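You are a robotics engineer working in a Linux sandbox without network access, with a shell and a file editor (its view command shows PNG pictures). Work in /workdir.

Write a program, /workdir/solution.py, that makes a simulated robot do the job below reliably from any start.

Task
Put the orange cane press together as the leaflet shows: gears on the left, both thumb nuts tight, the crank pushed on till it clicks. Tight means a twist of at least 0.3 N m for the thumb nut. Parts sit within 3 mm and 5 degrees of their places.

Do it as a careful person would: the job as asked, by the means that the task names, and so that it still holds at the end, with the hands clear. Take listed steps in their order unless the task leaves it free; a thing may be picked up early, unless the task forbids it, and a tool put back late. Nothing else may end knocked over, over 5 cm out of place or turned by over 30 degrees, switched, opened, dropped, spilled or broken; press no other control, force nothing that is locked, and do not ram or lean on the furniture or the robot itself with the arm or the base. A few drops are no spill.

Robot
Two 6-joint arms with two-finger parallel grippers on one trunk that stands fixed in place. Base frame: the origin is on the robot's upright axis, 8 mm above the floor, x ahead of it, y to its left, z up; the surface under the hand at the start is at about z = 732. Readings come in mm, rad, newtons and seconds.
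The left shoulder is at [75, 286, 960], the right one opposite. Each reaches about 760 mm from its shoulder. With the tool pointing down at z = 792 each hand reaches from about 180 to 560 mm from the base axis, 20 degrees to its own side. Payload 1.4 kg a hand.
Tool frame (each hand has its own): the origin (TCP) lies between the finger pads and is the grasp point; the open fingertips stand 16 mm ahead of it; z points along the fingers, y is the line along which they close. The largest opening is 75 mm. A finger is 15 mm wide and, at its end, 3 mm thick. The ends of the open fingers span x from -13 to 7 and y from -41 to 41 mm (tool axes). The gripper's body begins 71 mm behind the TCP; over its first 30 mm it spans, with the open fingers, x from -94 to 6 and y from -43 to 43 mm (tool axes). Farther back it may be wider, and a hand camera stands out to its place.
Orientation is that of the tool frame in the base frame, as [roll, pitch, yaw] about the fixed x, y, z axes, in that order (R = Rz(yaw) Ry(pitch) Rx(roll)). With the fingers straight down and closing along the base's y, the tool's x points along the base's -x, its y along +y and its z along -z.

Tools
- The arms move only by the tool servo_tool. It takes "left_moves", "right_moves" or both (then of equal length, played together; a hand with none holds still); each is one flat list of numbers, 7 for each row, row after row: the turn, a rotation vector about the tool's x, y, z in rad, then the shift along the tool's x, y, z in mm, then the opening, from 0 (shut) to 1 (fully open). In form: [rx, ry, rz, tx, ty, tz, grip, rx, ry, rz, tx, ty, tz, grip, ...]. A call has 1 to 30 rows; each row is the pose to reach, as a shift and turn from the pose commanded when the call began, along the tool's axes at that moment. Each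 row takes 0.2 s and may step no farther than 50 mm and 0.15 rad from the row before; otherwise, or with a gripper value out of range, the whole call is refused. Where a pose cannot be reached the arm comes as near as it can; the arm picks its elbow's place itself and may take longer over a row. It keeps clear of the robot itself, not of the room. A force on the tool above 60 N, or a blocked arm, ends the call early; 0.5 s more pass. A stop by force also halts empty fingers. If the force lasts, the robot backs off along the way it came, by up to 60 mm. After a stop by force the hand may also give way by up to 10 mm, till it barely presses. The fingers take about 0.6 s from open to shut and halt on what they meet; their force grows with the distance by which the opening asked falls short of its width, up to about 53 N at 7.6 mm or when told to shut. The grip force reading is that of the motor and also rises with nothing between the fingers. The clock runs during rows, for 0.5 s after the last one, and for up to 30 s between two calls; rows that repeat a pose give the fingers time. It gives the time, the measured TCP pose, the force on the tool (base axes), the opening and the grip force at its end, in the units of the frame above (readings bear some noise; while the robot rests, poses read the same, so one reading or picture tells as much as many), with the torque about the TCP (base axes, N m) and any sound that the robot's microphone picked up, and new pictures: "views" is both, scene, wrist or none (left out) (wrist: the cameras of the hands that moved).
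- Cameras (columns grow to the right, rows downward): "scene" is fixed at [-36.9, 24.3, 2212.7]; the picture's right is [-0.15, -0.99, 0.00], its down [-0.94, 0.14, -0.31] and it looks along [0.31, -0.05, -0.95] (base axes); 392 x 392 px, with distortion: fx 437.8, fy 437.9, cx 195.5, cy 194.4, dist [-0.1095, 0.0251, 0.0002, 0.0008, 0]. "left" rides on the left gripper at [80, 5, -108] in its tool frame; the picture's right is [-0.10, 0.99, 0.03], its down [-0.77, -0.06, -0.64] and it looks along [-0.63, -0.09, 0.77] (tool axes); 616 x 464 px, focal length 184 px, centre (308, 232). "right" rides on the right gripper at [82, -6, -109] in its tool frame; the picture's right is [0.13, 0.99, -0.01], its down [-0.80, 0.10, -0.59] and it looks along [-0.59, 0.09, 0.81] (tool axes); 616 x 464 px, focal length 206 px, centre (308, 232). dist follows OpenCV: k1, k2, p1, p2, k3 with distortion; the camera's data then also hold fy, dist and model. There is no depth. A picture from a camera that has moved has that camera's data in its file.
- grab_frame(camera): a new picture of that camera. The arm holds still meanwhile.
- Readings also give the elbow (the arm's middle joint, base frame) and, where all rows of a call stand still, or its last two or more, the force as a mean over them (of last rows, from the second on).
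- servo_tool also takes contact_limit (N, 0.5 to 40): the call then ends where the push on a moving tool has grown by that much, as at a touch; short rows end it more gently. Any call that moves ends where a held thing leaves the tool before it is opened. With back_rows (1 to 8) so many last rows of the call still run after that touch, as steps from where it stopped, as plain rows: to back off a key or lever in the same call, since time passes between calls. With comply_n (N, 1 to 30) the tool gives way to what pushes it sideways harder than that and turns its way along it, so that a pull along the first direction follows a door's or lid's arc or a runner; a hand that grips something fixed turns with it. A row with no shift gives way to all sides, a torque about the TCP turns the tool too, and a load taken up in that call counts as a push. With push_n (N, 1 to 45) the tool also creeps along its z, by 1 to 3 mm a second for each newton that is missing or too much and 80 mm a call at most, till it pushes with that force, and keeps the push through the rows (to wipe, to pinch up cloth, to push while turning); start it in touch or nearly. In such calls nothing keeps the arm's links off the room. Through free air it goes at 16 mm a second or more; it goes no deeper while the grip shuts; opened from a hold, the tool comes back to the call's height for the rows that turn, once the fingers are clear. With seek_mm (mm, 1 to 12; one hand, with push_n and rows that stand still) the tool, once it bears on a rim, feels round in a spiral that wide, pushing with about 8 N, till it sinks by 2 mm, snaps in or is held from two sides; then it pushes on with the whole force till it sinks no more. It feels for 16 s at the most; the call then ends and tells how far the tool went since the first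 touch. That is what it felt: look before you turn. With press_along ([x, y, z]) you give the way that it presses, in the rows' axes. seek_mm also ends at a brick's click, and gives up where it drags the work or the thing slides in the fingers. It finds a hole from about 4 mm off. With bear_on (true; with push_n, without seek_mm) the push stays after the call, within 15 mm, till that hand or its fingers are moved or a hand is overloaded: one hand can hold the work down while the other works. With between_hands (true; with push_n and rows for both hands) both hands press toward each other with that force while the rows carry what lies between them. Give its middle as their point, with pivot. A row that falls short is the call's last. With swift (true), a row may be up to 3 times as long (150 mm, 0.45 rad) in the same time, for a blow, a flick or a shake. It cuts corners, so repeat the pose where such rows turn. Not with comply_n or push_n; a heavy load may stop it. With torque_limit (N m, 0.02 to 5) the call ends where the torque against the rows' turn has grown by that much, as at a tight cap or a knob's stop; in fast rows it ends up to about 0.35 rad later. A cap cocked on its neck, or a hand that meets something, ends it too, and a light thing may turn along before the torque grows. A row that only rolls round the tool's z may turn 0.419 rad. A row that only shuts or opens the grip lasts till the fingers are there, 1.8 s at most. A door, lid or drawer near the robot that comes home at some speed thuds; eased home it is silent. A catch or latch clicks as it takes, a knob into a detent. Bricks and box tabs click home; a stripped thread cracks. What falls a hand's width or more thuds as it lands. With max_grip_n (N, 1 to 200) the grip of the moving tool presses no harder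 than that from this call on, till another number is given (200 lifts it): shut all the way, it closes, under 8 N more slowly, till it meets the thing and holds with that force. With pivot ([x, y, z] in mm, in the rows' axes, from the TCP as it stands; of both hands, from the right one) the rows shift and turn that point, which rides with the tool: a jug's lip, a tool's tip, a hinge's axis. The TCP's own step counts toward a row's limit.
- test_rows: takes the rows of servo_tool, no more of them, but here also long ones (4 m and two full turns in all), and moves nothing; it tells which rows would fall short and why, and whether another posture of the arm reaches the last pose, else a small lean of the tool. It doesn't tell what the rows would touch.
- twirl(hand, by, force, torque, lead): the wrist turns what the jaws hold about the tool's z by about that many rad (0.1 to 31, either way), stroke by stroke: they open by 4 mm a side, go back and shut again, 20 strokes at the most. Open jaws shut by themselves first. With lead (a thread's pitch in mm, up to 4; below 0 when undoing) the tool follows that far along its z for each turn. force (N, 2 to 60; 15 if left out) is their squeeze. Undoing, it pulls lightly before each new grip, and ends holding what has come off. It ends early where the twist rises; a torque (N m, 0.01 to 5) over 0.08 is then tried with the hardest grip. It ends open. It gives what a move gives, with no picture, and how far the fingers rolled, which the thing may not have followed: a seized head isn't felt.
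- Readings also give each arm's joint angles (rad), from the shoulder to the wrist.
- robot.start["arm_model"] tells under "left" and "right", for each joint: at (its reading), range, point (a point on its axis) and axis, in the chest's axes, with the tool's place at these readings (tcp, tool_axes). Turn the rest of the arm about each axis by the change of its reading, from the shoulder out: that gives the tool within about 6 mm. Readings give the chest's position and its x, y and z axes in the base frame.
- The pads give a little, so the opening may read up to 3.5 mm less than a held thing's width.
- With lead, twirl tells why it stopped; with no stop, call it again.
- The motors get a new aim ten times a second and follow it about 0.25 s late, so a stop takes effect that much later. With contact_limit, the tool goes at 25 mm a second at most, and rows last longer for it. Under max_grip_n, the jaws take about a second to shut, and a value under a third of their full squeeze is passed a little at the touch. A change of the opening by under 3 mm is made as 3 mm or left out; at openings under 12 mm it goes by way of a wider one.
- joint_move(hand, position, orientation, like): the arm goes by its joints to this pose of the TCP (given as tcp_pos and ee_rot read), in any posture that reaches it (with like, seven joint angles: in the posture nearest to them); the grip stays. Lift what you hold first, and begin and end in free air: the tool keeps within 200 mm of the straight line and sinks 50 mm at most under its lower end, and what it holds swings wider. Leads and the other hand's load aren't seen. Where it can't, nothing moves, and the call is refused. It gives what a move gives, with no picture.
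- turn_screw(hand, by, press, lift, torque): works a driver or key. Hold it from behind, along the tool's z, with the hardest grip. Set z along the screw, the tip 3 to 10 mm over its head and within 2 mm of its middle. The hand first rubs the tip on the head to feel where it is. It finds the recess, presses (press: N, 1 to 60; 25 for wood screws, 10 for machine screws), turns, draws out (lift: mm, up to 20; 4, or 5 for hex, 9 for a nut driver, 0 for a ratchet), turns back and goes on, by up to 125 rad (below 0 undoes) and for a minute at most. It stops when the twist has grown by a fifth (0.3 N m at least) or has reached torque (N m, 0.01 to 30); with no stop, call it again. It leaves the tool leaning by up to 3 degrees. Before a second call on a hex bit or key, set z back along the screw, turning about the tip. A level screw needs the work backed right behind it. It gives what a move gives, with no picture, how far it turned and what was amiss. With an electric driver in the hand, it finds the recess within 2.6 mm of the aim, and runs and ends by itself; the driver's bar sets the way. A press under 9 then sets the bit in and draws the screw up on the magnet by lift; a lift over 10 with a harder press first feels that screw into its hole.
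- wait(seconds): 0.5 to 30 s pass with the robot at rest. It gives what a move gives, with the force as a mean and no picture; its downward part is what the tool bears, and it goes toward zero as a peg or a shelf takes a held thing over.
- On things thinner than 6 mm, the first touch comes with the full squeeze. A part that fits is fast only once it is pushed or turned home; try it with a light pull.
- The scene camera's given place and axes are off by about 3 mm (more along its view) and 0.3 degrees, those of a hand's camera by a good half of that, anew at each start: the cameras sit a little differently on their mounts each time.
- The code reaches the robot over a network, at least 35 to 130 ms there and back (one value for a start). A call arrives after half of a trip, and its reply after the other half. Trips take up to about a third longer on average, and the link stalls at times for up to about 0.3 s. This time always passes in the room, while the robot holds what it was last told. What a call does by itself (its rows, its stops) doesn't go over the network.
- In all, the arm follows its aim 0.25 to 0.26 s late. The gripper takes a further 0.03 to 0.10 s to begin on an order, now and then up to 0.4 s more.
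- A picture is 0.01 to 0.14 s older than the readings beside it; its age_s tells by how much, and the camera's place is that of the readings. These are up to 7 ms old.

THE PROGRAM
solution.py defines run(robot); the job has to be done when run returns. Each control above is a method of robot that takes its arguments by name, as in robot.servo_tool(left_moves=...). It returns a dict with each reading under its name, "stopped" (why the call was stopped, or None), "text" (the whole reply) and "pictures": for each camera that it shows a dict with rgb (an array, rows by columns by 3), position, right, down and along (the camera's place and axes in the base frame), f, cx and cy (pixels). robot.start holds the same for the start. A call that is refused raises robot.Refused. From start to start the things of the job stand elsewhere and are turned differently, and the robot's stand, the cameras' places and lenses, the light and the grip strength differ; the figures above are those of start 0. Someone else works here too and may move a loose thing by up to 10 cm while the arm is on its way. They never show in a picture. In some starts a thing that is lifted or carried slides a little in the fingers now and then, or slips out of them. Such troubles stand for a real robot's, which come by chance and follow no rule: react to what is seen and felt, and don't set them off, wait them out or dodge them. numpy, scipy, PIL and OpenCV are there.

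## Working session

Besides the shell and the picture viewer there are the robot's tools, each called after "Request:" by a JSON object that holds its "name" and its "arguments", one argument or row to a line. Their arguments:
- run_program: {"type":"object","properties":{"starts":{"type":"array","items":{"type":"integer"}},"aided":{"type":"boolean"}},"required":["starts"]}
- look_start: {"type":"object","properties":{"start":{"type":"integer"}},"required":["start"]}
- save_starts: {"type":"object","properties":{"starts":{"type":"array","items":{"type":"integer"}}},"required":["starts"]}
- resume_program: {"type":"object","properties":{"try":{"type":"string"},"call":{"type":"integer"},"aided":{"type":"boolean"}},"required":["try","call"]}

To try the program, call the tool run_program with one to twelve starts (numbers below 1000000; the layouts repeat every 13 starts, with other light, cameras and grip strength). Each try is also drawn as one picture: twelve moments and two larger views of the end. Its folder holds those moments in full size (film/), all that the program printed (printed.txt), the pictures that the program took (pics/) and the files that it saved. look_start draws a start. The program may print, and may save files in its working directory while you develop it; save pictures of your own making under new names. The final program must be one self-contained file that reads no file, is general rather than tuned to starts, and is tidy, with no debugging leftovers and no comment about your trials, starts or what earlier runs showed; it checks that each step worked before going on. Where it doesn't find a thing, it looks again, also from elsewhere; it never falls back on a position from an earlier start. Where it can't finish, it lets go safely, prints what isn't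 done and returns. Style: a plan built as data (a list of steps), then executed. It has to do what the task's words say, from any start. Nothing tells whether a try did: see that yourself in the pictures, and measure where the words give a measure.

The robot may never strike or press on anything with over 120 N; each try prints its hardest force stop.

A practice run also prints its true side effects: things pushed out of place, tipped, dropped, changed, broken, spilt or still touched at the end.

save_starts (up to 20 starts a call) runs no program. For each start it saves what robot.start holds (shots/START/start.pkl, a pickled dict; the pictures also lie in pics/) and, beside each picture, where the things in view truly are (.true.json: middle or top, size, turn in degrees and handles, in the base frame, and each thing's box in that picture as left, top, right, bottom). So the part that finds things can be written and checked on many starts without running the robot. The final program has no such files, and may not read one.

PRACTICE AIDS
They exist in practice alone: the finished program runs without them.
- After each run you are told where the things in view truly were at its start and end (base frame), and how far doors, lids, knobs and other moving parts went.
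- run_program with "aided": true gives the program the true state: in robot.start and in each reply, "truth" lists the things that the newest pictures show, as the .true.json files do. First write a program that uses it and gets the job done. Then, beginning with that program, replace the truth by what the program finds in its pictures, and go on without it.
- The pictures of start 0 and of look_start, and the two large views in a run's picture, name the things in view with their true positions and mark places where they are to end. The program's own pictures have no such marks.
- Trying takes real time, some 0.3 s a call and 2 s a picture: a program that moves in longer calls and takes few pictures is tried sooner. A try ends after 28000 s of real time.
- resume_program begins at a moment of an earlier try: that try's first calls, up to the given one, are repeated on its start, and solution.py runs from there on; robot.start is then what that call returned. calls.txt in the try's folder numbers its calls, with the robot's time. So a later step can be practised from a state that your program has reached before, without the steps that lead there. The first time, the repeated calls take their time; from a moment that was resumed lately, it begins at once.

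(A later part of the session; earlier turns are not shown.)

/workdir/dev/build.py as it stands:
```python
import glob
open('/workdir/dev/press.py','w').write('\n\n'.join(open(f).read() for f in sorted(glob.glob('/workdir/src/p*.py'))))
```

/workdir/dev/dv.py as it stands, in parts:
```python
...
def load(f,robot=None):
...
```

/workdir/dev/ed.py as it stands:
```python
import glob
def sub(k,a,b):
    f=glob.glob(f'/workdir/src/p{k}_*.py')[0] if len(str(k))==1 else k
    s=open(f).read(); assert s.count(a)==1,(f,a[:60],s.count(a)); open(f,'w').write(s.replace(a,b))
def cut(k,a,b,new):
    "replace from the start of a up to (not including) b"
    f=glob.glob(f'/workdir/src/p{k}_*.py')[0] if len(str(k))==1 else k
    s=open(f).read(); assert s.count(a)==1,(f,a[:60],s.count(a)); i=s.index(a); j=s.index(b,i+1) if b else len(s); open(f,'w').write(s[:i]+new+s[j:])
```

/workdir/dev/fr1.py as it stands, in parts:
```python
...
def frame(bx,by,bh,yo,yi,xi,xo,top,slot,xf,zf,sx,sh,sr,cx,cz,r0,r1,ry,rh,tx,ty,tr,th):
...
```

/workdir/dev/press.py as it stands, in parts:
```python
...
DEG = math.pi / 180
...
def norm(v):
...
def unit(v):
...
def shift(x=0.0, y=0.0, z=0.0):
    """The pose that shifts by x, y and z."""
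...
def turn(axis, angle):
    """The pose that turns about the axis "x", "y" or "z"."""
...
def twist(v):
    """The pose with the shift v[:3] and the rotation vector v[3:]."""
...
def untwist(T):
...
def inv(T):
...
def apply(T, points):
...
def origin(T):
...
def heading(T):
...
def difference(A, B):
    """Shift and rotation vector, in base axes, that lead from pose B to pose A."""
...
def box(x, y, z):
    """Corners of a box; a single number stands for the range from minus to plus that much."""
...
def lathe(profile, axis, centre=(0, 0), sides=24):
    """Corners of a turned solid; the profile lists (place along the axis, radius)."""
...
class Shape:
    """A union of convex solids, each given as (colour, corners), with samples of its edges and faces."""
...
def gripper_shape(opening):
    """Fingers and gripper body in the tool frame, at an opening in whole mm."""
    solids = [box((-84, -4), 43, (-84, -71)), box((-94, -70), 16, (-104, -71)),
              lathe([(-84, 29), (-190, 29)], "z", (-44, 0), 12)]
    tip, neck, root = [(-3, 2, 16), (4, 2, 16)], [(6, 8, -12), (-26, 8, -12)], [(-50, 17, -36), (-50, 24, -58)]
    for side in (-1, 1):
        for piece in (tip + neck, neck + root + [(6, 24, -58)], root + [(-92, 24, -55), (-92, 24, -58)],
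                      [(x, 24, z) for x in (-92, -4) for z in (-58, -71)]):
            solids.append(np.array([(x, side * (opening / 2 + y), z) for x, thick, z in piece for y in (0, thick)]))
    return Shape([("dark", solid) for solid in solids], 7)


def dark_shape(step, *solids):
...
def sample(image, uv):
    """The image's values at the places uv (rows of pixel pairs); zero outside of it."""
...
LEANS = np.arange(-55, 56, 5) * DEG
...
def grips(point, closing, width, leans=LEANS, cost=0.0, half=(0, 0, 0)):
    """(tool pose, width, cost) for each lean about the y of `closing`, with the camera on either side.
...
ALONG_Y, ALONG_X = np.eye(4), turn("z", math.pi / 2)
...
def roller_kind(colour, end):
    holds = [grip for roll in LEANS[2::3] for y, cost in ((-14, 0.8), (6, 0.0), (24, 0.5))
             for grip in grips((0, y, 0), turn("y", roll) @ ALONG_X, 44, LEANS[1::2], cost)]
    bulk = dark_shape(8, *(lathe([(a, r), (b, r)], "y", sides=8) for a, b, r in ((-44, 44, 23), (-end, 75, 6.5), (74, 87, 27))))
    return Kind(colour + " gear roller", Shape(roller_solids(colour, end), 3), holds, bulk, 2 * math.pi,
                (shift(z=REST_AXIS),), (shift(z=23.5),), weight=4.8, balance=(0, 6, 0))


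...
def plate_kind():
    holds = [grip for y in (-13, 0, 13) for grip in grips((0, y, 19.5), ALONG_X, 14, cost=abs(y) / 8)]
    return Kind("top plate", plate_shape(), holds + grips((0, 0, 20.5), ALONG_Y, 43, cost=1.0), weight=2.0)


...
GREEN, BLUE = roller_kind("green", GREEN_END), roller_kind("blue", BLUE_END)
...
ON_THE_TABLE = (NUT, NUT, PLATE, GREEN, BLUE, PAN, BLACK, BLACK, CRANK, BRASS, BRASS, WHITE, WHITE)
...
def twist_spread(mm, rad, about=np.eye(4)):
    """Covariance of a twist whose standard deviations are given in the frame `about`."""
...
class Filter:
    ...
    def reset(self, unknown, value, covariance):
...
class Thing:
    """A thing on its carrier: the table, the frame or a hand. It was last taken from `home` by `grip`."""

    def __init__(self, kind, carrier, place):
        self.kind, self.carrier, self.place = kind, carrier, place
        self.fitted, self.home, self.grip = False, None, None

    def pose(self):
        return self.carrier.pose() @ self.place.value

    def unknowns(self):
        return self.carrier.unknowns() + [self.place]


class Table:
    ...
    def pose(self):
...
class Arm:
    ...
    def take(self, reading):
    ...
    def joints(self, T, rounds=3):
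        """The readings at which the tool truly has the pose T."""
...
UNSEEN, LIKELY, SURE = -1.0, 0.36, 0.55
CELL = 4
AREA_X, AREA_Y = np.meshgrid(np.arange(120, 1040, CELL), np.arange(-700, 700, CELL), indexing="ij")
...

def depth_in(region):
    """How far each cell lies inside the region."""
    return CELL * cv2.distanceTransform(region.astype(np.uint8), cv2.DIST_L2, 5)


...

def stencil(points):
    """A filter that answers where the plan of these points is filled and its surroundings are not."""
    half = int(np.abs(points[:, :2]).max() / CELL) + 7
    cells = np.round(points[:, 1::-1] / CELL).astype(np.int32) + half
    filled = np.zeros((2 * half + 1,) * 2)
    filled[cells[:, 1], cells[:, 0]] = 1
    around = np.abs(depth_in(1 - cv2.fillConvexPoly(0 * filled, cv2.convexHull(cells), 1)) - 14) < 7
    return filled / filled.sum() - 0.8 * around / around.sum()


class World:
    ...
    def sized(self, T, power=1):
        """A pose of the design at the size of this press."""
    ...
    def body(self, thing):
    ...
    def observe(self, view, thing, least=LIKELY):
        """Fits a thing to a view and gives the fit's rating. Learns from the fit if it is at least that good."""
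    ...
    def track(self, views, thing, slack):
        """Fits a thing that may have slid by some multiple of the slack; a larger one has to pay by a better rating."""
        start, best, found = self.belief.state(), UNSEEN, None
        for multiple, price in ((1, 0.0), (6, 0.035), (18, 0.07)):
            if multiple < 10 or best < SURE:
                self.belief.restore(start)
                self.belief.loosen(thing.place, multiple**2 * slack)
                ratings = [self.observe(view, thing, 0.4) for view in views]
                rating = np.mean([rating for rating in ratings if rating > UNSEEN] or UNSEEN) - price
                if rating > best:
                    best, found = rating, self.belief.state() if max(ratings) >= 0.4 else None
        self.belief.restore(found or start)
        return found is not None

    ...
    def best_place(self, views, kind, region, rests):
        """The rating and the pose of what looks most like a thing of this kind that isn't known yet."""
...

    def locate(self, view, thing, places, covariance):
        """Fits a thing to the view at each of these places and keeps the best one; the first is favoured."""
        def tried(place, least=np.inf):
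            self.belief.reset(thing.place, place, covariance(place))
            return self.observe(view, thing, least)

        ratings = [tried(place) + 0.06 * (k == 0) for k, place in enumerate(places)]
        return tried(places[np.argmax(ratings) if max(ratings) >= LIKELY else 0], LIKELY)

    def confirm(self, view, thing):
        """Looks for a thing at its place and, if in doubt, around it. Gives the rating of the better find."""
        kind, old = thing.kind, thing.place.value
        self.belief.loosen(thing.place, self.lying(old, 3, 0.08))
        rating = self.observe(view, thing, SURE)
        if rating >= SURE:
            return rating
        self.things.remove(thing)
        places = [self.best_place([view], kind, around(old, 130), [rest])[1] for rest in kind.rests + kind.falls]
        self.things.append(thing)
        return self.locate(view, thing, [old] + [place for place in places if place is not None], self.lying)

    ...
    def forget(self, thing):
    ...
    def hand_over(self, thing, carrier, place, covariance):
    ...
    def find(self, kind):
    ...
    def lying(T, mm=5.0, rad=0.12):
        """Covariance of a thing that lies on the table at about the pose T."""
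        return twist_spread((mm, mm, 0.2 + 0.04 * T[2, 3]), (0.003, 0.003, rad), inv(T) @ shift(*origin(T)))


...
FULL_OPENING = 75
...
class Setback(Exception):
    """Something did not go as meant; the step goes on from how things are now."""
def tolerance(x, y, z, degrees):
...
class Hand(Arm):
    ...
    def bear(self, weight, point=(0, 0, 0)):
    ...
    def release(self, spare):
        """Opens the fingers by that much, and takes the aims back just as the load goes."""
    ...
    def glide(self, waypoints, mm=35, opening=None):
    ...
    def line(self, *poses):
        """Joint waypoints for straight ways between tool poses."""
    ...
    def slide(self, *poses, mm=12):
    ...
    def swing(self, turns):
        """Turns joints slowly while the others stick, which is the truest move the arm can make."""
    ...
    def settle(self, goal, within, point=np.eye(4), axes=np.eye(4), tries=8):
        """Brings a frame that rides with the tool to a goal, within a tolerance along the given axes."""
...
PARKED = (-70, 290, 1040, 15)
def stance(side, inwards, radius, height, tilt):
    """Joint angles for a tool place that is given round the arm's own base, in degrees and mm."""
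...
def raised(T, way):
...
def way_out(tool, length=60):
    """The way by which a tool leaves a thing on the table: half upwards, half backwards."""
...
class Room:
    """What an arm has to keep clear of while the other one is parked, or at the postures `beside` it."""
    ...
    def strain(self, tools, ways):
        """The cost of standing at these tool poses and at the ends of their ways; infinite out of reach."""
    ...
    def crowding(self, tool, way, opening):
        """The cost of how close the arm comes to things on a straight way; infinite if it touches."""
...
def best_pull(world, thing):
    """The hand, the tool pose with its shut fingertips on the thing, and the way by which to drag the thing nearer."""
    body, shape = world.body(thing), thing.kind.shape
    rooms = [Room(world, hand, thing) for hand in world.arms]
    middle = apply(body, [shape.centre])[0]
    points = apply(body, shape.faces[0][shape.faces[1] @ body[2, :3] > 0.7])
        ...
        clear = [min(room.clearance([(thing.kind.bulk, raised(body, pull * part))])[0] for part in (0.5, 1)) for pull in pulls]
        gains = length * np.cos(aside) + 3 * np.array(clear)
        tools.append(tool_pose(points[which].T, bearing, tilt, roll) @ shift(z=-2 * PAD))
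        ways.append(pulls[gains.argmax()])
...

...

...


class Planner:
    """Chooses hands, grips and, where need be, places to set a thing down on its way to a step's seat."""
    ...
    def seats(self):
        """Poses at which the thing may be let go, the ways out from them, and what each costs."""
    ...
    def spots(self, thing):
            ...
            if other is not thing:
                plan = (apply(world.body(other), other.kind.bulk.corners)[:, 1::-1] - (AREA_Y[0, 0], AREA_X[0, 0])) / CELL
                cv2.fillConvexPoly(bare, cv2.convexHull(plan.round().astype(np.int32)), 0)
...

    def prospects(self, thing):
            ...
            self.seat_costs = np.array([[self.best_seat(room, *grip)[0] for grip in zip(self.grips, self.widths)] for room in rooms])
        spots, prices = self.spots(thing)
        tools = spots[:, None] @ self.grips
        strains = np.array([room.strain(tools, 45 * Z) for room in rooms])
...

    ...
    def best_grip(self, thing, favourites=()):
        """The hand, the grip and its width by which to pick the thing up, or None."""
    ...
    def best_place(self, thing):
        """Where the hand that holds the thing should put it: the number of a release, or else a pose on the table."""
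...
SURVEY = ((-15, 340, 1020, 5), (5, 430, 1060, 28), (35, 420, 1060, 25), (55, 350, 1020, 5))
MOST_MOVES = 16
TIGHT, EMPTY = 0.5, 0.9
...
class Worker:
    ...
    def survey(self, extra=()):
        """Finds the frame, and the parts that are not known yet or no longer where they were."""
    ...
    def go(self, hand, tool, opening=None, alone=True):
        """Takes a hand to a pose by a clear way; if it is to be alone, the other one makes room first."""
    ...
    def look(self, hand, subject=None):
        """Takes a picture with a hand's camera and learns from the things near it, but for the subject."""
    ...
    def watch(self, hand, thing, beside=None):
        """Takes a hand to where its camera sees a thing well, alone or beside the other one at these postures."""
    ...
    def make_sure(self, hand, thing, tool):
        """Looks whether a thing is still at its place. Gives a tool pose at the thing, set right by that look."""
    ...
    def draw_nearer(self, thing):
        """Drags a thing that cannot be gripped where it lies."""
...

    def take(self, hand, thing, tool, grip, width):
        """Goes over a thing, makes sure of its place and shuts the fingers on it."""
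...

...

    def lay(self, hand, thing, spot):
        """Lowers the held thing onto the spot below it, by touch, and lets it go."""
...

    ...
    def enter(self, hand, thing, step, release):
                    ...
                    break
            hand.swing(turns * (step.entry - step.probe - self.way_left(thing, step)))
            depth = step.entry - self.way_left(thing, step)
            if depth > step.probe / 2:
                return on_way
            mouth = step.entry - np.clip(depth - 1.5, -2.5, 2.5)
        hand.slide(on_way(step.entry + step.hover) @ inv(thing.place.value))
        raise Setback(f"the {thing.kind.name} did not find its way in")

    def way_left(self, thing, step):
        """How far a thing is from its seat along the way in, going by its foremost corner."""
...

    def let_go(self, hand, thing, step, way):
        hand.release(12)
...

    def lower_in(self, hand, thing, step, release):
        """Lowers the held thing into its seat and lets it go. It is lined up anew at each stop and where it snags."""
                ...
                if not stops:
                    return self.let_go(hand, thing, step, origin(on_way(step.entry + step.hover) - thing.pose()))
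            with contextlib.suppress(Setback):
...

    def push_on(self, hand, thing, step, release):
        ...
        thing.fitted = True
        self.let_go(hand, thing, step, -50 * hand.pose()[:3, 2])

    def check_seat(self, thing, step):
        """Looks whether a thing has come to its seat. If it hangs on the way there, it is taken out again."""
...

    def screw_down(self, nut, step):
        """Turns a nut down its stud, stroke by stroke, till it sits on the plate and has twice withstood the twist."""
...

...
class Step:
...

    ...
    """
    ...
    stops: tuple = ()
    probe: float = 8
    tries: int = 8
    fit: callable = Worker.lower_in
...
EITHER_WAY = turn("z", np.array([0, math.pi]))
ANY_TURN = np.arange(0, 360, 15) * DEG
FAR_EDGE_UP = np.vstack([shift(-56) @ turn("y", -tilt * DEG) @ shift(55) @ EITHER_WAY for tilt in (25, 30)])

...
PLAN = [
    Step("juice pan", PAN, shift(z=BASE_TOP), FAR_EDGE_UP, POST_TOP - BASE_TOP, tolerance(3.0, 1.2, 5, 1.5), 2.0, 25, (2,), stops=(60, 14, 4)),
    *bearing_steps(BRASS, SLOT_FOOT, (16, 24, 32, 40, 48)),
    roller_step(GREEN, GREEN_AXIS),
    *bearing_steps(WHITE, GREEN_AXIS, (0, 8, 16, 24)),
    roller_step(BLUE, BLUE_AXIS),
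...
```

View /workdir/pics/m.png

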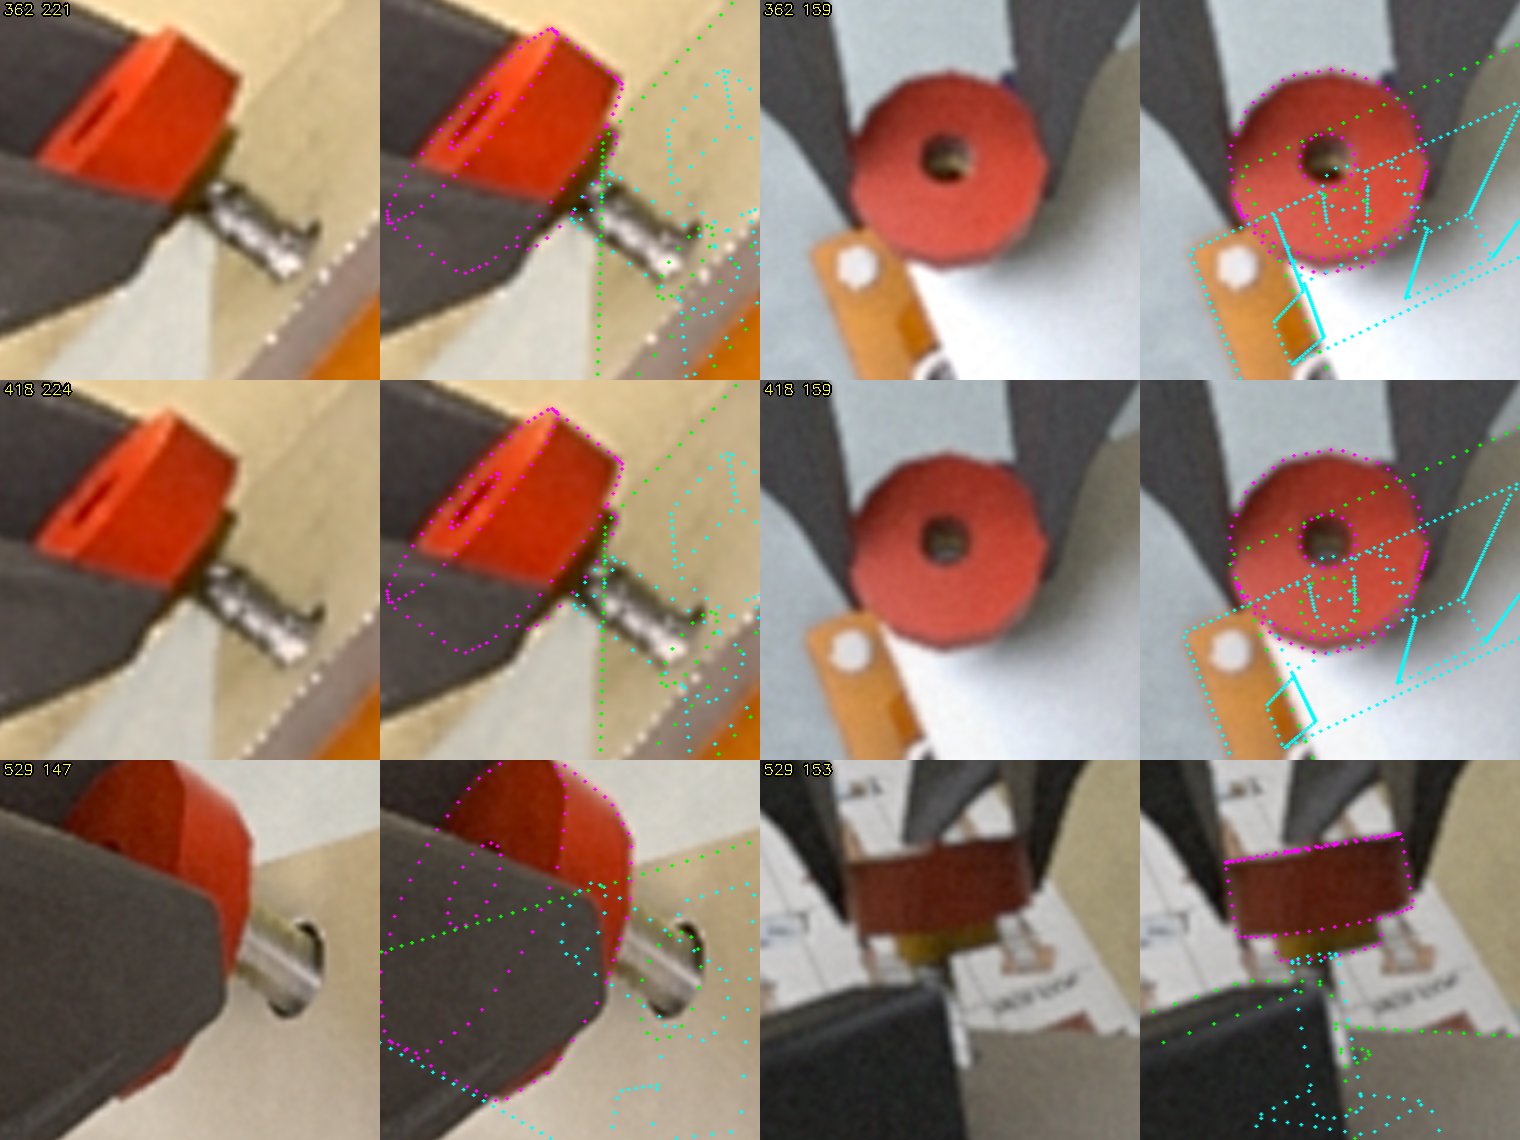

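```bash
cd /workdir/dev && rm -rf src_032 && cp -r ../src src_033 && cat > e1.py <<'E'
from ed import *
cut(2,'''    solids = [box((-84, -4), 43, (-84, -71))''','''    return Shape([("dark", solid) for solid in solids], 7)''','''    solids = [box((-84, -4), 43, (-84, -69)), box((-92, -4), opening / 2 + 24, (-71, -58)),
              box((-94, -70), 16, (-104, -71)), lathe([(-84, 29), (-190, 29)], "z", (-44, 0), 12)]
    tip, neck, root = [(-3, 2, 16), (4, 2, 16)], [(6, 8, -12), (-26, 8, -12)], [(-50, 17, -36), (-50, 24, -58)]
    for side in (-1, 1):
        for piece in (tip + neck, neck + root + [(6, 24, -58)], root + [(-92, 24, -55), (-92, 24, -58)]):
            solids.append(np.array([(x, side * (opening / 2 + y), z) for x, thick, z in piece for y in (0, thick)]))
''')
sub(6,'0.2 + 0.04 * T[2, 3]), (0.003, 0.003, rad)','mm * (0.04 + 0.006 * T[2, 3])), (rad / 40, rad / 40, rad)')
cut(4,'''    holds = [grip for roll in LEANS[2::3]''','''    bulk = dark_shape(8''','''    holds = [grip for roll in (-15, -8, 0, 8, 15) for y, cost in ((-14, 0.8), (6, 0.0), (24, 0.5)) for grip in
             grips((0, y, 0), turn("y", roll * DEG) @ ALONG_X, 44, LEANS[1::2], cost + (roll / 10)**2, abs(roll) / 6)]
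''')
sub(4,'ALONG_X, 14, cost','ALONG_X, 15.5, cost')
# locate on several views
cut(6,'''    def locate(self, view, thing''','''    def confirm(''','''    def locate(self, views, thing, places, covariance):
        """Fits a thing to the views at each of these places and keeps the best one; the first is favoured."""
        def tried(place, least=np.inf):
            self.belief.reset(thing.place, place, covariance(place))
            return overall([self.observe(view, thing, least) for view in views])

        ratings = [tried(place) + 0.06 * (k == 0) for k, place in enumerate(places)]
        return tried(places[np.argmax(ratings) if max(ratings) >= LIKELY else 0], LIKELY)

''')
sub(6,'self.locate(view, thing, [old]','self.locate([view], thing, [old]')
sub(6,'np.mean([rating for rating in ratings if rating > UNSEEN] or UNSEEN) - price','overall(ratings) - price')
sub(6,'''def depth_in(region):''','''def overall(ratings):
    return np.mean([rating for rating in ratings if rating > UNSEEN] or UNSEEN)


def depth_in(region):''')
sub(6,'''def stencil(points):''','''def cell(points):
    """Column and row of points in the maps of the table."""
    return (points[..., 1::-1] - (AREA_Y[0, 0], AREA_X[0, 0])) / CELL


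def stencil(points):''')
sub(8,'''plan = (apply(world.body(other), other.kind.bulk.corners)[:, 1::-1] - (AREA_Y[0, 0], AREA_X[0, 0])) / CELL''','''plan = cell(apply(world.body(other), other.kind.bulk.corners))''')
sub(8,'''        gains = length * np.cos(aside) + 3 * np.array(clear)
''','''        safe = sample(depth_in(world.table_top & (AREA_X > 270)), cell(middle + pulls)[None])[0] > 40
        gains = np.where(safe, length * np.cos(aside) + 3 * np.array(clear), -np.inf)
''')
sub(8,'''        spots, prices = self.spots(thing)
''','''        if np.isinf(self.seat_costs).all():
            self.seat_costs = None
            raise Setback("the seat is out of reach")
        spots, prices = self.spots(thing)
''')
# take / seize
cut(9,'''    def take(self, hand''','''    def lay(self''','''    def seize(self, hand, thing, tool, grip, width):
        """Comes down to a tool pose at a thing and shuts the fingers on it."""
        opening = min(width + 18, FULL_OPENING)
        hand.glide(hand.line(hand.pose(), raised(tool, 0.7 * origin(hand.pose() - tool)), raised(tool, 5 * Z)), 12, opening)
        hand.settle(raised(tool, 4 * Z), tolerance(1.5, 1.5, 4, 2), tries=4)
        hand.settle(tool, tolerance(2, 2, 1.3, 2.5), tries=4)
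        arrived = np.abs(difference(hand.pose(), tool) / tolerance(6, 6, 4, 7)).max() < 1
        if arrived:
            hand.grip(0)
        if not max(EMPTY, width - 3.5) < hand.width < width + 1.5:
            hand.grip(opening)
            hand.slide(start)
            raise Setback(f"the fingers {'missed' if arrived else 'did not get to'} the {thing.kind.name}")
        place = twist(untwist(inv(hand.pose()) @ tool) * (1, 0, 1, 0, 1, 0)) @ inv(grip)
        self.world.hand_over(thing, hand, place, twist_spread((2.5, 0.7, 2.5), (0.015, 0.02, 0.015), inv(place)))
        hand.bear(thing.kind.weight, apply(place, [thing.kind.balance])[0])

    def pick(self, thing, planner):
        """Takes a thing from the table."""
        choice = planner.best_grip(thing, self.out[:1])
        if choice is None:
            return self.draw_nearer(thing)
        hand, grip, width = choice
        tool = thing.pose() @ grip
        hand.tried.append(tool)
        self.go(hand, raised(tool, way_out(tool)), FULL_OPENING)
        self.seize(hand, thing, self.make_sure(hand, thing, tool), way_out(tool), grip, width)
        thing.home, thing.grip = thing.pose(), inv(thing.place.value)
        hand.slide(raised(hand.pose(), way_out(tool)))

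''')
sub(9,'def seize(self, hand, thing, tool, grip, width):\n        """Comes down to a tool pose at a thing','def seize(self, hand, thing, tool, way, grip, width):\n        """Comes down a way to a tool pose at a thing')
sub(9,'raised(tool, 0.7 * origin(hand.pose() - tool))','raised(tool, 40 * unit(way))')
sub(9,'hand.slide(start)','hand.slide(raised(tool, way))')
# swing
sub(9,'''            hand.swing(turns * (step.entry - step.probe - self.way_left(thing, step)))
            depth = step.entry - self.way_left(thing, step)
            if depth > step.probe / 2:
                return on_way
            mouth = step.entry - np.clip(depth - 1.5, -2.5, 2.5)
''','''            for beyond in (0, 6):
                hand.swing(turns * (step.entry - step.probe - beyond - self.way_left(thing, step)))
                depth = step.entry - self.way_left(thing, step)
                if depth > 0.7 * step.probe:
                    return on_way
            mouth = step.entry - np.clip(depth - 3, -2.5, 2.5)
''')
cut(9,'''    def let_go(self''','''    def lower_in''','''    def let_go(self, hand, thing, step, release, way):
        world, seat = self.world, self.world.sized(step.seat)
        left_at = world.frame.pose() @ raised(seat, step.drops[release] * step.direction)
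        thing.last_hold = hand, inv(left_at) @ hand.pose(), way, inv(thing.place.value), hand.width
        hand.release(step.slack)
        world.hand_over(thing, world.frame, seat, twist_spread(1.5, 0.03))
        hand.slide(raised(hand.pose(), way))

''')
sub(9,'self.let_go(hand, thing, step, origin(','self.let_go(hand, thing, step, release, origin(')
sub(9,'self.let_go(hand, thing, step, -50','self.let_go(hand, thing, step, release, -50')
cut(9,'''    def check_seat(self''','''    def screw_down''','''    def take_out(self, thing):
        """Takes a thing out of the frame as it was put in. Tells whether the fingers can get at it."""
        hand, approach, way, grip, width = thing.last_hold
        tool = thing.pose() @ approach
        if np.isinf(Room(self.world, hand, thing).crowding(tool, way, width + 18)):
            return False
        self.go(hand, raised(tool, way), width + 18)
        self.look(hand)
        self.seize(hand, thing, thing.pose() @ approach, way, grip, width)
        hand.slide(raised(tool, way))
        return True

    def check_seat(self, thing, step):
        """Looks whether a thing has come to its seat, from ever more sides if in doubt. If not, it is taken out again."""
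        world, seat, views = self.world, self.world.sized(step.seat), []
        places = raised(seat, np.arange(0, step.entry, 7)[:, None] * step.direction)
        for hand in 2 * sorted(self.hands, key=lambda hand: hand not in self.out[:1]):
            with contextlib.suppress(Setback):
                self.watch(hand, thing)
                views.append(self.look(hand, thing))
            seen = world.locate(views, thing, places, lambda _: twist_spread((1.5, 1.5, 2.5), 0.04)) >= LIKELY
            off = norm(difference(thing.place.value, seat) / step.within) > 1
            if seen and not off:
                break
        if not seen:
            self.survey((thing.kind,))
            if len(world.find(thing.kind)) > ON_THE_TABLE.count(thing.kind):
                world.forget(thing)
                raise Setback(f"the {thing.kind.name} has fallen out")
        elif off and thing.refits < MOST_REFITS:
            thing.refits += 1
            if self.take_out(thing):
                raise Setback(f"the {thing.kind.name} did not sit right")
        world.hand_over(thing, world.frame, seat, twist_spread(0.5, 0.01))
        thing.fitted = True

''')
sub(9,'MOST_MOVES = 16','MOST_MOVES, MOST_REFITS = 24, 3')
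sub(9,'''    probe: float = 8
''','''    slack: float = 12
    within: tuple = tuple(tolerance(5, 5, 6, 8))
    probe: float = 8
''')
sub(9,'''shift(-56) @ turn("y", -tilt * DEG) @ shift(55) @ EITHER_WAY for tilt in (25, 30)]''','''shift(-54, 0, 16.5) @ turn("y", -tilt * DEG) @ shift(54, 0, -16.5) @ EITHER_WAY for tilt in (25, 30, 35)]''')
sub(9,'2.0, 25, (2,), stops=(60, 14, 4)),','2.0, 25,\n         stops=(60, 14, 3), slack=9, within=tolerance(2.8, 2.8, 4, 5)),')
sub(5,'''    """A thing on its carrier: the table, the frame or a hand. It was last taken from `home` by `grip`."""''','''    """A thing on its carrier: the table, the frame or a hand.

    It was last taken from `home` by `grip`, and left in the frame from `last_hold`.
    """''')
sub(5,'''        self.fitted, self.home, self.grip = False, None, None''','''        self.fitted, self.refits = False, 0
        self.home = self.grip = self.last_hold = None''')
E
python3 e1.py && python3 build.py && cat > pl.py <<'E'
from dv import *
for n in sys.argv[1:]:
    w=load(f'w{n}.pkl'); t0=time.time(); o=[]
    for a in w.arms: a.q=stance(a.side,*PARKED)
    for st in PLAN[:int(os.environ.get('N',99))]:
        p=Planner(w,st); t=[t for t in w.find(st.kind) if not t.fitted][0]; s=st.title.replace('left','L').replace('right','R')[:7]+':'
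        for leg in range(4):
            try: c=p.best_grip(t)
            except Setback: s+=' NOSEAT'; break
            if c is None: s+=f' NOGRIP({origin(t.pose())[0]:.0f},{origin(t.pose())[1]:.0f})'; break
            h,g,h.width=c; h.q=h.joints(t.pose()@g); t.carrier=h; t.place.value=inv(g); tl=lambda T:round(math.acos(min(1,-T[2,2]))/DEG)
            s+=f' {h.side[0]}[{p.seat_costs.min():.1f}]{tl(h.pose())}'
            try: k,T=p.best_place(t); seat=T is None; T=p.seats()[0][k] if seat else T
            except Setback: s+=' NOPLACE'; break
            finally: h.q=stance(h.side,*PARKED)
            s+=f'>{tl(T@g)}'
            if seat: s+=f'd{st.drops[k]:.0f}'; break
            t.carrier=w.table; t.place.value=inv(w.table.pose())@T
        t.carrier=w.frame; t.place.value=w.sized(st.seat); t.fitted=True; o.append(s)
    print(n,' | '.join(o),round(time.time()-t0),flush=True)
E
(python3 pl.py 0 1 2 3 4 5 > a.txt 2>&1 & python3 pl.py 6 7 8 9 10 12 > b.txt 2>&1; wait; cat a.txt b.txt)
```

```text
Traceback (most recent call last):
  File "/workdir/dev/pl.py", line 8, in <module>
    try: c=p.best_grip(t)
           ~~~~~~~~~~~^^^
  File "/workdir/dev/press.py", line 1645, in best_grip
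    _, choice = self.cheapest_pick(self.prospects(thing)[0] + self.grip_costs + strains, thing.pose(), rooms, 300)
                                   ~~~~~~~~~~~~~~^^^^^^^
  File "/workdir/dev/press.py", line 1624, in prospects
    spots, prices = self.spots(thing)
                    ~~~~~~~~~~^^^^^^^
  File "/workdir/dev/press.py", line 1596, in spots
    bare = world.table_top & (world.trust == 1)
                              ^^^^^^^^^^^
AttributeError: 'World' object has no attribute 'trust'
Traceback (most recent call last):
  File "/workdir/dev/pl.py", line 8, in <module>
    try: c=p.best_grip(t)
           ~~~~~~~~~~~^^^
  File "/workdir/dev/press.py", line 1645, in best_grip
    _, choice = self.cheapest_pick(self.prospects(thing)[0] + self.grip_costs + strains, thing.pose(), rooms, 300)
                                   ~~~~~~~~~~~~~~^^^^^^^
  File "/workdir/dev/press.py", line 1624, in prospects
    spots, prices = self.spots(thing)
                    ~~~~~~~~~~^^^^^^^
  File "/workdir/dev/press.py", line 1596, in spots
    bare = world.table_top & (world.trust == 1)
                              ^^^^^^^^^^^
AttributeError: 'World' object has no attribute 'trust'
```

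```bash
cd /workdir/dev && python3 - <<'E'
from ed import *
sub('/workdir/dev/dv.py',"    return o\ndef loadpic","    if not hasattr(W,'trust'): W.trust=np.ones(AREA_X.shape)\n    for t in W.things:\n        if not hasattr(t,'refits'): t.refits=0; t.last_hold=None\n    return o\ndef loadpic")
E
(python3 pl.py 0 1 2 3 4 5 > a.txt 2>&1 & python3 pl.py 6 7 8 9 10 12 > b.txt 2>&1; wait; cat a.txt b.txt)
```

```text
0 juice p: r[2.2]0>35d0 | L brass: r[2.2]20>20d48 | R brass: r[2.6]50>50d40 | green g: r[1.8]31>31d5 | L white: r[1.0]25>25d16 | R white: l[1.0]5>5 r[1.0]15>15d8 | blue ge: r[0.3]21>21d1 | L black: l[2.8]35>35d14 | R black: l[1.5]10>10 r[1.5]0>0d14 | top pla: r[0.2]40>40d0 | L thumb: r[0.7]0>0d8 | R thumb: r[0.7]0>0d8 | crank: r[0.8]15>15d0 31
1 juice p: r[2.2]45>52d0 | L brass: r[2.4]15>15d40 | R brass: r[2.7]35>35d40 | green g: r[1.8]30>52d5 | L white: r[1.1]10>10d16 | R white: r[1.0]15>15d8 | blue ge: r[0.4]13>13d1 | L black: l[3.2]40>40d14 | R black: l[1.6]15>15 r[1.6]15>15d14 | top pla: r[0.3]5>5d0 | L thumb: l[0.8]30>30d8 | R thumb: r[0.8]30>30d8 | crank: r[0.8]23>23d0 29
2 juice p: r[1.8]0>35d0 | L brass: l[2.9]15>15 r[2.9]15>15d40 | R brass: r[2.7]20>20d48 | green g: r[0.9]20>20d1 | L white: l[1.5]45>45d24 | R white: l[1.0]15>15 r[1.0]20>20d8 | blue ge: r[0.4]21>30d1 | L black: r[2.6]15>15d14 | R black: l[1.4]20>20 r[1.4]10>10d14 | top pla: NOGRIP(670,-71) | L thumb: r[0.7]30>30d8 | R thumb: r[0.7]30>30d8 | crank: l[0.8]8>8 r[0.8]22>22d0 27
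3 juice p: r[2.1]0>35d0 | L brass: l[2.9]20>20 r[2.9]15>15d40 | R brass: l[2.7]45>45 r[2.7]25>25d40 | green g: r[1.7]13>68d1 | L white: l[1.4]30>30d24 | R white: l[1.0]0>0 r[1.0]20>20d8 | blue ge: r[0.4]13>13d1 | L black: l[3.3]30>30d14 | R black: l[1.6]55>55d14 | top pla: l[0.3]50>50d0 | L thumb: r[0.9]10>10d8 | R thumb: r[0.8]40>40d8 | crank: l[0.9]7>8 r[0.9]15>15d0 31
4 juice p: l[2.0]30>38d0 | L brass: l[2.1]0>0d32 | R brass: l[2.6]15>15 l[2.6]20>20d40 | green g: l[0.9]21>30d5 | L white: l[1.0]15>15 l[1.0]10>10d8 | R white: l[1.0]15>15d8 | blue ge: r[0.2]21>21d1 | L black: l[2.9]0>0d14 | R black: l[1.7]15>15d14 | top pla: l[0.2]20>20d0 | L thumb: l[0.7]10>10d8 | R thumb: l[0.8]30>30d8 | crank: l[0.7]15>15 l[0.7]15>15d0 34
5 juice p: l[1.8]0>35d0 | L brass: l[5.8]35>35 l[5.8]20>20d48 | R brass: r[2.7]25>25d40 | green g: r[1.2]10>10 r[1.2]20>20d1 | L white: l[2.0]40>40d24 | R white: l[1.1]45>45d8 | blue ge: r[0.4]13>13 r[0.4]20>25d1 | L black: l[2.8]20>20d14 | R black: r[1.5]30>30d14 | top pla: l[0.5]35>35d0 | L thumb: l[0.8]20>20d8 | R thumb: r[1.0]20>20d8 | crank: r[0.8]15>15d0 28
6 juice p: r[1.8]0>35d0 | L brass: r[6.0]20>20d48 | R brass: r[3.2]50>50d48 | green g: r[1.6]21>21 l[1.6]30>30d5 | L white: l[2.1]10>10 r[2.1]25>25d24 | R white: l[1.4]20>20 r[1.4]30>30d8 | blue ge: NOGRIP(729,-159) | L black: r[3.0]35>35d14 | R black: r[1.9]30>30d14 | top pla: l[0.6]40>40d0 | L thumb: l[0.8]20>20d8 | R thumb: r[1.6]30>30d8 | crank: r[0.9]22>22d0 28
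7 juice p: l[2.4]30>38d0 | L brass: r[2.1]10>10d24 | R brass: r[2.5]35>35d40 | green g: r[1.2]20>20 l[1.2]21>29d5 | L white: r[1.0]5>5 r[1.0]15>15d8 | R white: l[1.0]5>5 r[1.0]15>15d8 | blue ge: r[0.3]13>12d5 | L black: l[3.0]30>30d14 | R black: r[1.5]45>45d14 | top pla: r[0.2]5>5d0 | L thumb: r[0.7]0>0d8 | R thumb: r[0.7]0>0d8 | crank: r[0.7]15>15d0 33
8 juice p: l[1.9]0>35d0 | L brass: l[2.3]10>10d32 | R brass: l[2.7]20>20d48 | green g: r[1.5]21>21d1 | L white: l[1.0]15>15 l[1.0]15>15d8 | R white: l[1.0]25>25d8 | blue ge: r[0.3]10>18d1 | L black: l[2.6]5>5d14 | R black: l[1.5]30>30d14 | top pla: l[0.3]30>30d0 | L thumb: l[0.7]0>0d8 | R thumb: r[0.8]10>10d8 | crank: r[0.8]0>15d0 32
9 juice p: l[2.0]5>35d0 | L brass: l[5.5]50>50d48 | R brass: r[2.7]25>25d40 | green g: r[1.6]20>25d1 | L white: l[2.1]35>35d24 | R white: l[1.1]5>5 r[1.1]20>20d8 | blue ge: r[0.4]21>30d1 | L black: l[3.9]10>10 r[3.9]25>25d14 | R black: r[1.6]50>50d14 | top pla: NOGRIP(668,41) | L thumb: r[0.9]10>10d8 | R thumb: l[0.9]50>50d8 | crank: r[0.9]23>23d0 27
10 juice p: r[2.5]0>35d0 | L brass: r[3.0]15>15d40 | R brass: r[2.6]20>20d40 | green g: r[1.2]21>30d5 | L white: r[1.6]20>20d16 | R white: l[1.1]15>15 r[1.1]15>15d8 | blue ge: r[0.3]18>18d1 | L black: l[4.0]5>5 r[4.0]15>15d14 | R black: l[1.7]5>5 r[1.7]20>20d14 | top pla: r[0.4]25>25d0 | L thumb: r[0.8]30>30d8 | R thumb: r[0.9]30>30d8 | crank: l[0.8]30>30 r[0.8]15>15d0 29
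12 juice p: r[1.7]0>35d0 | L brass: r[2.3]15>15d40 | R brass: r[2.7]30>30d40 | green g: r[1.0]20>20d1 | L white: r[1.1]15>15d16 | R white: r[1.0]25>25d8 | blue ge: r[0.3]21>21d1 | L black: l[2.4]25>25d14 | R black: r[1.3]45>45d14 | top pla: NOGRIP(705,-16) | L thumb: r[0.7]10>10d8 | R thumb: l[0.7]50>50d8 | crank: r[0.8]22>22d0 28
```

```bash
cd /workdir/dev && cat > t1.py <<'E'
from dv import *
w=load('w6.pkl')
for a in w.arms: a.q=stance(a.side,*PARKED)
t=w.find(BLUE)[0]; print(t.pose().round(2), heading(w.frame.pose())/DEG,origin(w.frame.pose()))
w.forget(w.find(GREEN)[0])
h=w.arms[1]; r=Room(w,h)
for y in(-30,-14,6,24,34):
  for roll in(-30,-22,-15,-8,0,8,15,22,30):
    o=[]
    for lean in range(-70,71,5):
        for k,(T,_,_) in enumerate(grips((0,y,0),turn('y',roll*DEG)@ALONG_X,44,np.array([lean*DEG]),0,abs(roll)/6)):
            tool=t.pose()@w.sized(T); s=r.strain(tool[None],way_out(tool)[None])[0]
            if np.isfinite(s): o.append(f'{lean}{"ab"[k]}:{s:.1f}+{r.crowding(tool,way_out(tool),63):.1f}')
    if o: print(y,roll,*o)
E
python3 t1.py
```

```text
[[   0.75   -0.66    0.    729.36]
 [   0.66    0.75   -0.   -158.74]
 [  -0.      0.      1.    774.63]
 [   0.      0.      0.      1.  ]] 42.81228562425059 [509.53 -34.87 741.24]
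-30 -30 30a:2.1+inf 35a:2.4+inf 40a:3.2+inf 45b:3.1+1.1 50b:3.4+1.1 55b:4.1+1.4 60b:5.1+inf
-14 -30 20a:1.4+0.9 25a:1.4+2.4 30a:1.5+inf 35a:1.9+inf 40a:2.3+inf 40b:2.4+inf 45a:3.1+inf 45b:2.7+inf 50b:3.3+inf 55b:4.0+2.5 60b:5.0+inf
6 -30 10a:1.3+0.9 15a:1.0+0.9 20a:1.0+0.9 25a:1.2+1.8 30a:1.4+inf 30b:2.3+inf 35a:1.7+inf 35b:1.8+inf 40a:2.1+inf 40b:2.1+inf 45a:2.7+inf 45b:2.5+inf 50a:3.6+inf 50b:3.2+inf 55b:3.9+inf 60b:4.9+inf
6 -22 55b:4.5+inf 60b:5.0+inf
24 -30 5a:1.1+0.9 10a:0.9+0.9 15a:0.9+0.9 20a:0.9+1.8 25a:1.1+inf 25b:1.9+inf 30a:1.3+inf 30b:1.5+inf 35a:1.6+inf 35b:1.7+inf 40a:2.0+inf 40b:2.0+inf 45a:2.6+inf 45b:2.5+inf 50a:3.4+inf 50b:3.1+inf 55a:4.7+inf 55b:3.9+inf 60b:4.8+inf
24 -22 50b:3.2+inf 55b:3.8+inf 60b:4.7+inf
34 -30 0a:1.5+1.0 5a:0.9+1.2 10a:0.8+1.3 15a:0.8+1.4 20a:0.9+inf 25a:1.0+inf 25b:1.4+inf 30a:1.3+inf 30b:1.4+inf 35a:1.6+inf 35b:1.6+inf 40a:2.0+inf 40b:2.0+inf 45a:2.6+inf 45b:2.5+inf 50a:3.3+inf 50b:3.1+inf 55a:4.4+inf 55b:3.9+inf 60b:4.8+inf
34 -22 45b:2.7+inf 50b:3.0+inf 55b:3.7+inf 60b:4.6+inf
```

```bash
cd /workdir/dev && python3 - <<'E'
from ed import *
sub(4,'''    bulk = dark_shape(8, *(''','''    holds += grips((0, 80.5, 0), ALONG_Y, 12, LEANS[1::2], 6.0, 16.5)
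    bulk = dark_shape(8, *(''')
E
python3 build.py; N=7 python3 pl.py 6; cat > cfg.py <<'E'
RESUME='033_start136/s239.pkl'
STEPS=[3,4,5,6]
E
sed -i 's/who not in(.look.,.survey.,.track.) and not (who==.tried. and a\[0\]==np.inf) and not who.startswith(.<.)/who not in("look","survey","track","rating") and not (a and a[0]==np.inf) and not who.startswith("<")/' harness.py; grep -n '"rating"' harness.py | cut -c1-80; python3 --version
```

```text
6 juice p: r[1.8]0>35d0 | L brass: r[6.0]20>20d48 | R brass: r[3.2]50>50d48 | green g: r[1.6]21>21 l[1.6]30>30d5 | L white: l[2.1]10>10 r[2.1]25>25d24 | R white: l[1.4]20>20 r[1.4]30>30d8 | blue ge: r[0.5]40>40 r[0.5]20>25d1 19
55:        if who not in("look","survey","track","rating") and not (a and a[0]==
Python 3.13.15
```

Request:
{"name": "resume_program", "arguments": {
  "try": "033_start136",
  "call": 239,
  "aided": true
}}

```text
start 136: the program ran to its end; ended at 1177 s after 319 calls; force stops 0; side effects: none; picture: runs/034_start136/film.png
truly, at the start (base frame, mm): juice pan middle [328.0, -7.0, 761.0], turned 1.0 degrees; brass bearing middle [438.0, -123.0, 760.0], turned 162.0 degrees; brass bearing middle [215.0, 49.0, 760.0], turned 63.0 degrees; white bearing middle [459.0, 190.0, 773.0], turned -150.0 degrees; white bearing middle [535.0, 99.0, 773.0], turned -27.0 degrees; black bearing middle [483.0, -219.0, 766.0], turned 139.0 degrees; black bearing middle [386.0, 227.0, 766.0], turned -26.0 degrees; green gear roller middle [672.0, -203.0, 784.0], turned -48.0 degrees; blue gear roller middle [733.0, -167.0, 784.0], turned -50.0 degrees; top plate middle [607.0, 241.0, 764.0], turned 101.0 degrees; thumb nut middle [237.0, 156.0, 758.0], turned -132.0 degrees; thumb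 nut middle [345.0, 326.0, 758.0], turned 88.0 degrees; press crank middle [579.0, -331.0, 761.0], turned -119.0 degrees; roller rest middle [702.0, -185.0, 758.0], turned -49.0 degrees
truly, at the end (base frame, mm): juice pan middle [513.0, -34.0, 777.0], turned -46.0 degrees; brass bearing middle [472.0, 7.0, 807.0], turned 133.0 degrees; brass bearing middle [553.0, -81.0, 807.0], turned -48.0 degrees; white bearing middle [552.0, -81.0, 843.0], turned 132.0 degrees; white bearing middle [472.0, 7.0, 843.0], turned -48.0 degrees; black bearing middle [483.0, -219.0, 766.0], turned 139.0 degrees; black bearing middle [386.0, 227.0, 766.0], turned -26.0 degrees; green gear roller middle [507.0, -30.0, 818.0], turned 42.0 degrees; blue gear roller middle [517.0, -41.0, 866.0], turned 42.0 degrees; top plate middle [607.0, 241.0, 764.0], turned 101.0 degrees; thumb nut middle [237.0, 156.0, 758.0], turned -132.0 degrees; thumb nut middle [345.0, 326.0, 758.0], turned 88.0 degrees; press crank middle [579.0, -331.0, 761.0], turned -119.0 degrees; roller rest middle [592.0, -196.0, 758.0], turned -73.0 degrees
```

```bash
cd /workdir && python3 dev/sm.py 034; dev/lg 034 'weigh|settle 0' | sed -n '/blue gear roller t/,$p' | head -120
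```

```text
== 034_start136 L 6
239 green gear roller: R33 <the fingers did not get to the green gear roller> R24 R21 <the green gear roller is not seen in the fingers> L30 <the green gear roller is gone> SURVEY L40 <the green gear roller is gone> SURVEY R21 <the green gear roller is not seen in the fingers> R40 <the green gear roller is gone> SURVEY L20 <the green gear roller is gone> SURVEY R22 d6 d6 d13 off [0. 0. -0. 0. 0. 0.] truth [507, -30, 818] 42 90
418 left white bearing: L21 R25 d7 off [0. 0. 0. 0. 0. 0.] truth [471, 7, 843] -47 0
464 right white bearing: L10 R30 d4 d4 d14 off [0. 0. -0. 0. 0. 0.] truth [552, -81, 843] 133 0
508 blue gear roller: R18 d5 d5 d8 off [0. 0. -0. 0. 0. 0.] truth [517, -41, 866] 42 90 <END 558 1176.8 82.785997607>
[508] blue gear roller t=1057 cpu=66
 [510] confirm 0.51 frame -1.00 moved [0 0 0 0 0 0] true [510.5 -39 750.6]
 [510] tried 0.51 frame -1.00 moved [-1.7 1.6 -0.8 -0.1 0 1.4] true [512.8 -39.1 751.3]
 [510-511] feel True off [0.2 -1.9 2.7 -0.1 -0.4 -0.2] F[-1 0 2]
 [514] confirm 0.59 frame 0.65 moved [7.5 -21.2 2.7 -0.3 0 -16.3] true [511.2 -39.4 748.7]
[514] blue gear roller t=1076 cpu=72
 [516] confirm 0.64 frame -1.00 moved [-1.1 -1.7 -1.3 0 0 -0.3] true [510.9 -37.4 750]
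 [516-517] feel True off [-1.6 0.2 2 0.1 -0.1 0.1] F[-1 0 3]
 [520] confirm 0.56 frame -1.00 moved [35.3 -25.9 0.3 -0.2 0.1 -5.3] true [510.2 -37.3 749.6]
[520] blue gear roller t=1089 cpu=73
 [520-520] best_grip right at [625 -178 782] tilt 18
 [522] confirm 0.59 frame 0.63 moved [0 1 1.5 0.2 0 0.1] true [511.2 -38.5 748.2]
 [524-525] grip 0 -> 44.6
[526] blue gear roller t=1101 cpu=73
 [527] track 64 37 fr -100 moved [-0.3 -0.1 0.7 0 -0.1 -0.1] true [509.4 -35.8 743.8] tilt 1.7/90
 [531] track 29 52 31 55 28 56 fr 59 63 moved [0.2 -0.1 -1.3 0.5 -0.2 0.2] true [513.1 -36.7 744.9] tilt 2.3/91
 [534] track 29 56 32 57 21 58 fr 62 65 moved [0.1 0.5 -1.1 0 0.1 0.1] true [513 -36.8 745.4] tilt 0.5/90
 [534-536] settle 1.0 [0.3 -1.4 -5 0.2 0.1 -0.1] F[3 2 -5]
 depth 5.3 [-2.1 0 -7]
 depth 5.3 [-2.1 0 -7]
 depth 8.1 [-1.4 -0.4 -5.5]
 [538-539] feel True off [-0.1 -1.4 -2.2 0 -0.3 -0.1] F[5 2 -6]
 left 27.6
 [541] track 32 58 32 58 31 29 fr 60 62 moved [0.1 0.2 -0.5 -0.1 -0.1 0] true [513.2 -37.8 747.2] tilt 0.3/89
 [541-546] settle 2.0 [-0.5 -1.4 0.2 -0.4 -0.9 -0.3] F[2 1 -6]
 [546-547] feel True off [-0.9 2 -1.1 0.4 0.1 0.2] F[0 -1 -5]
 left 0.4
[549] blue gear roller t=1140 cpu=77
 [552] tried 0.28 frame 0.66 moved [0 0 0 0 0 0] true [512.6 -36.1 748.5]
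 [555] tried 0.29 frame 0.66 moved [0 0 0 0 0 0] true [512.6 -36.1 748.5]
 [555] tried 0.22 frame 0.65 moved [0 0 0 0 0 0] true [512.6 -36.1 748.5]
 [558] tried 0.26 frame 0.66 moved [0 0 0 0 0 0] true [512.6 -36.1 748.5]
 [558] tried 0.22 frame 0.65 moved [0 0 0 0 0 0] true [512.6 -36.1 748.5]
 [558] tried 0.70 frame 0.64 moved [1 0.6 0.2 0.7 0.2 0.5] true [512.2 -37.3 748.4]
 [549-558] check_seat off [0 0 0 0 0 0] truth [517.0, -41.0, 866.0] 42.0 90
END 558 1176.8 82.785997607
```

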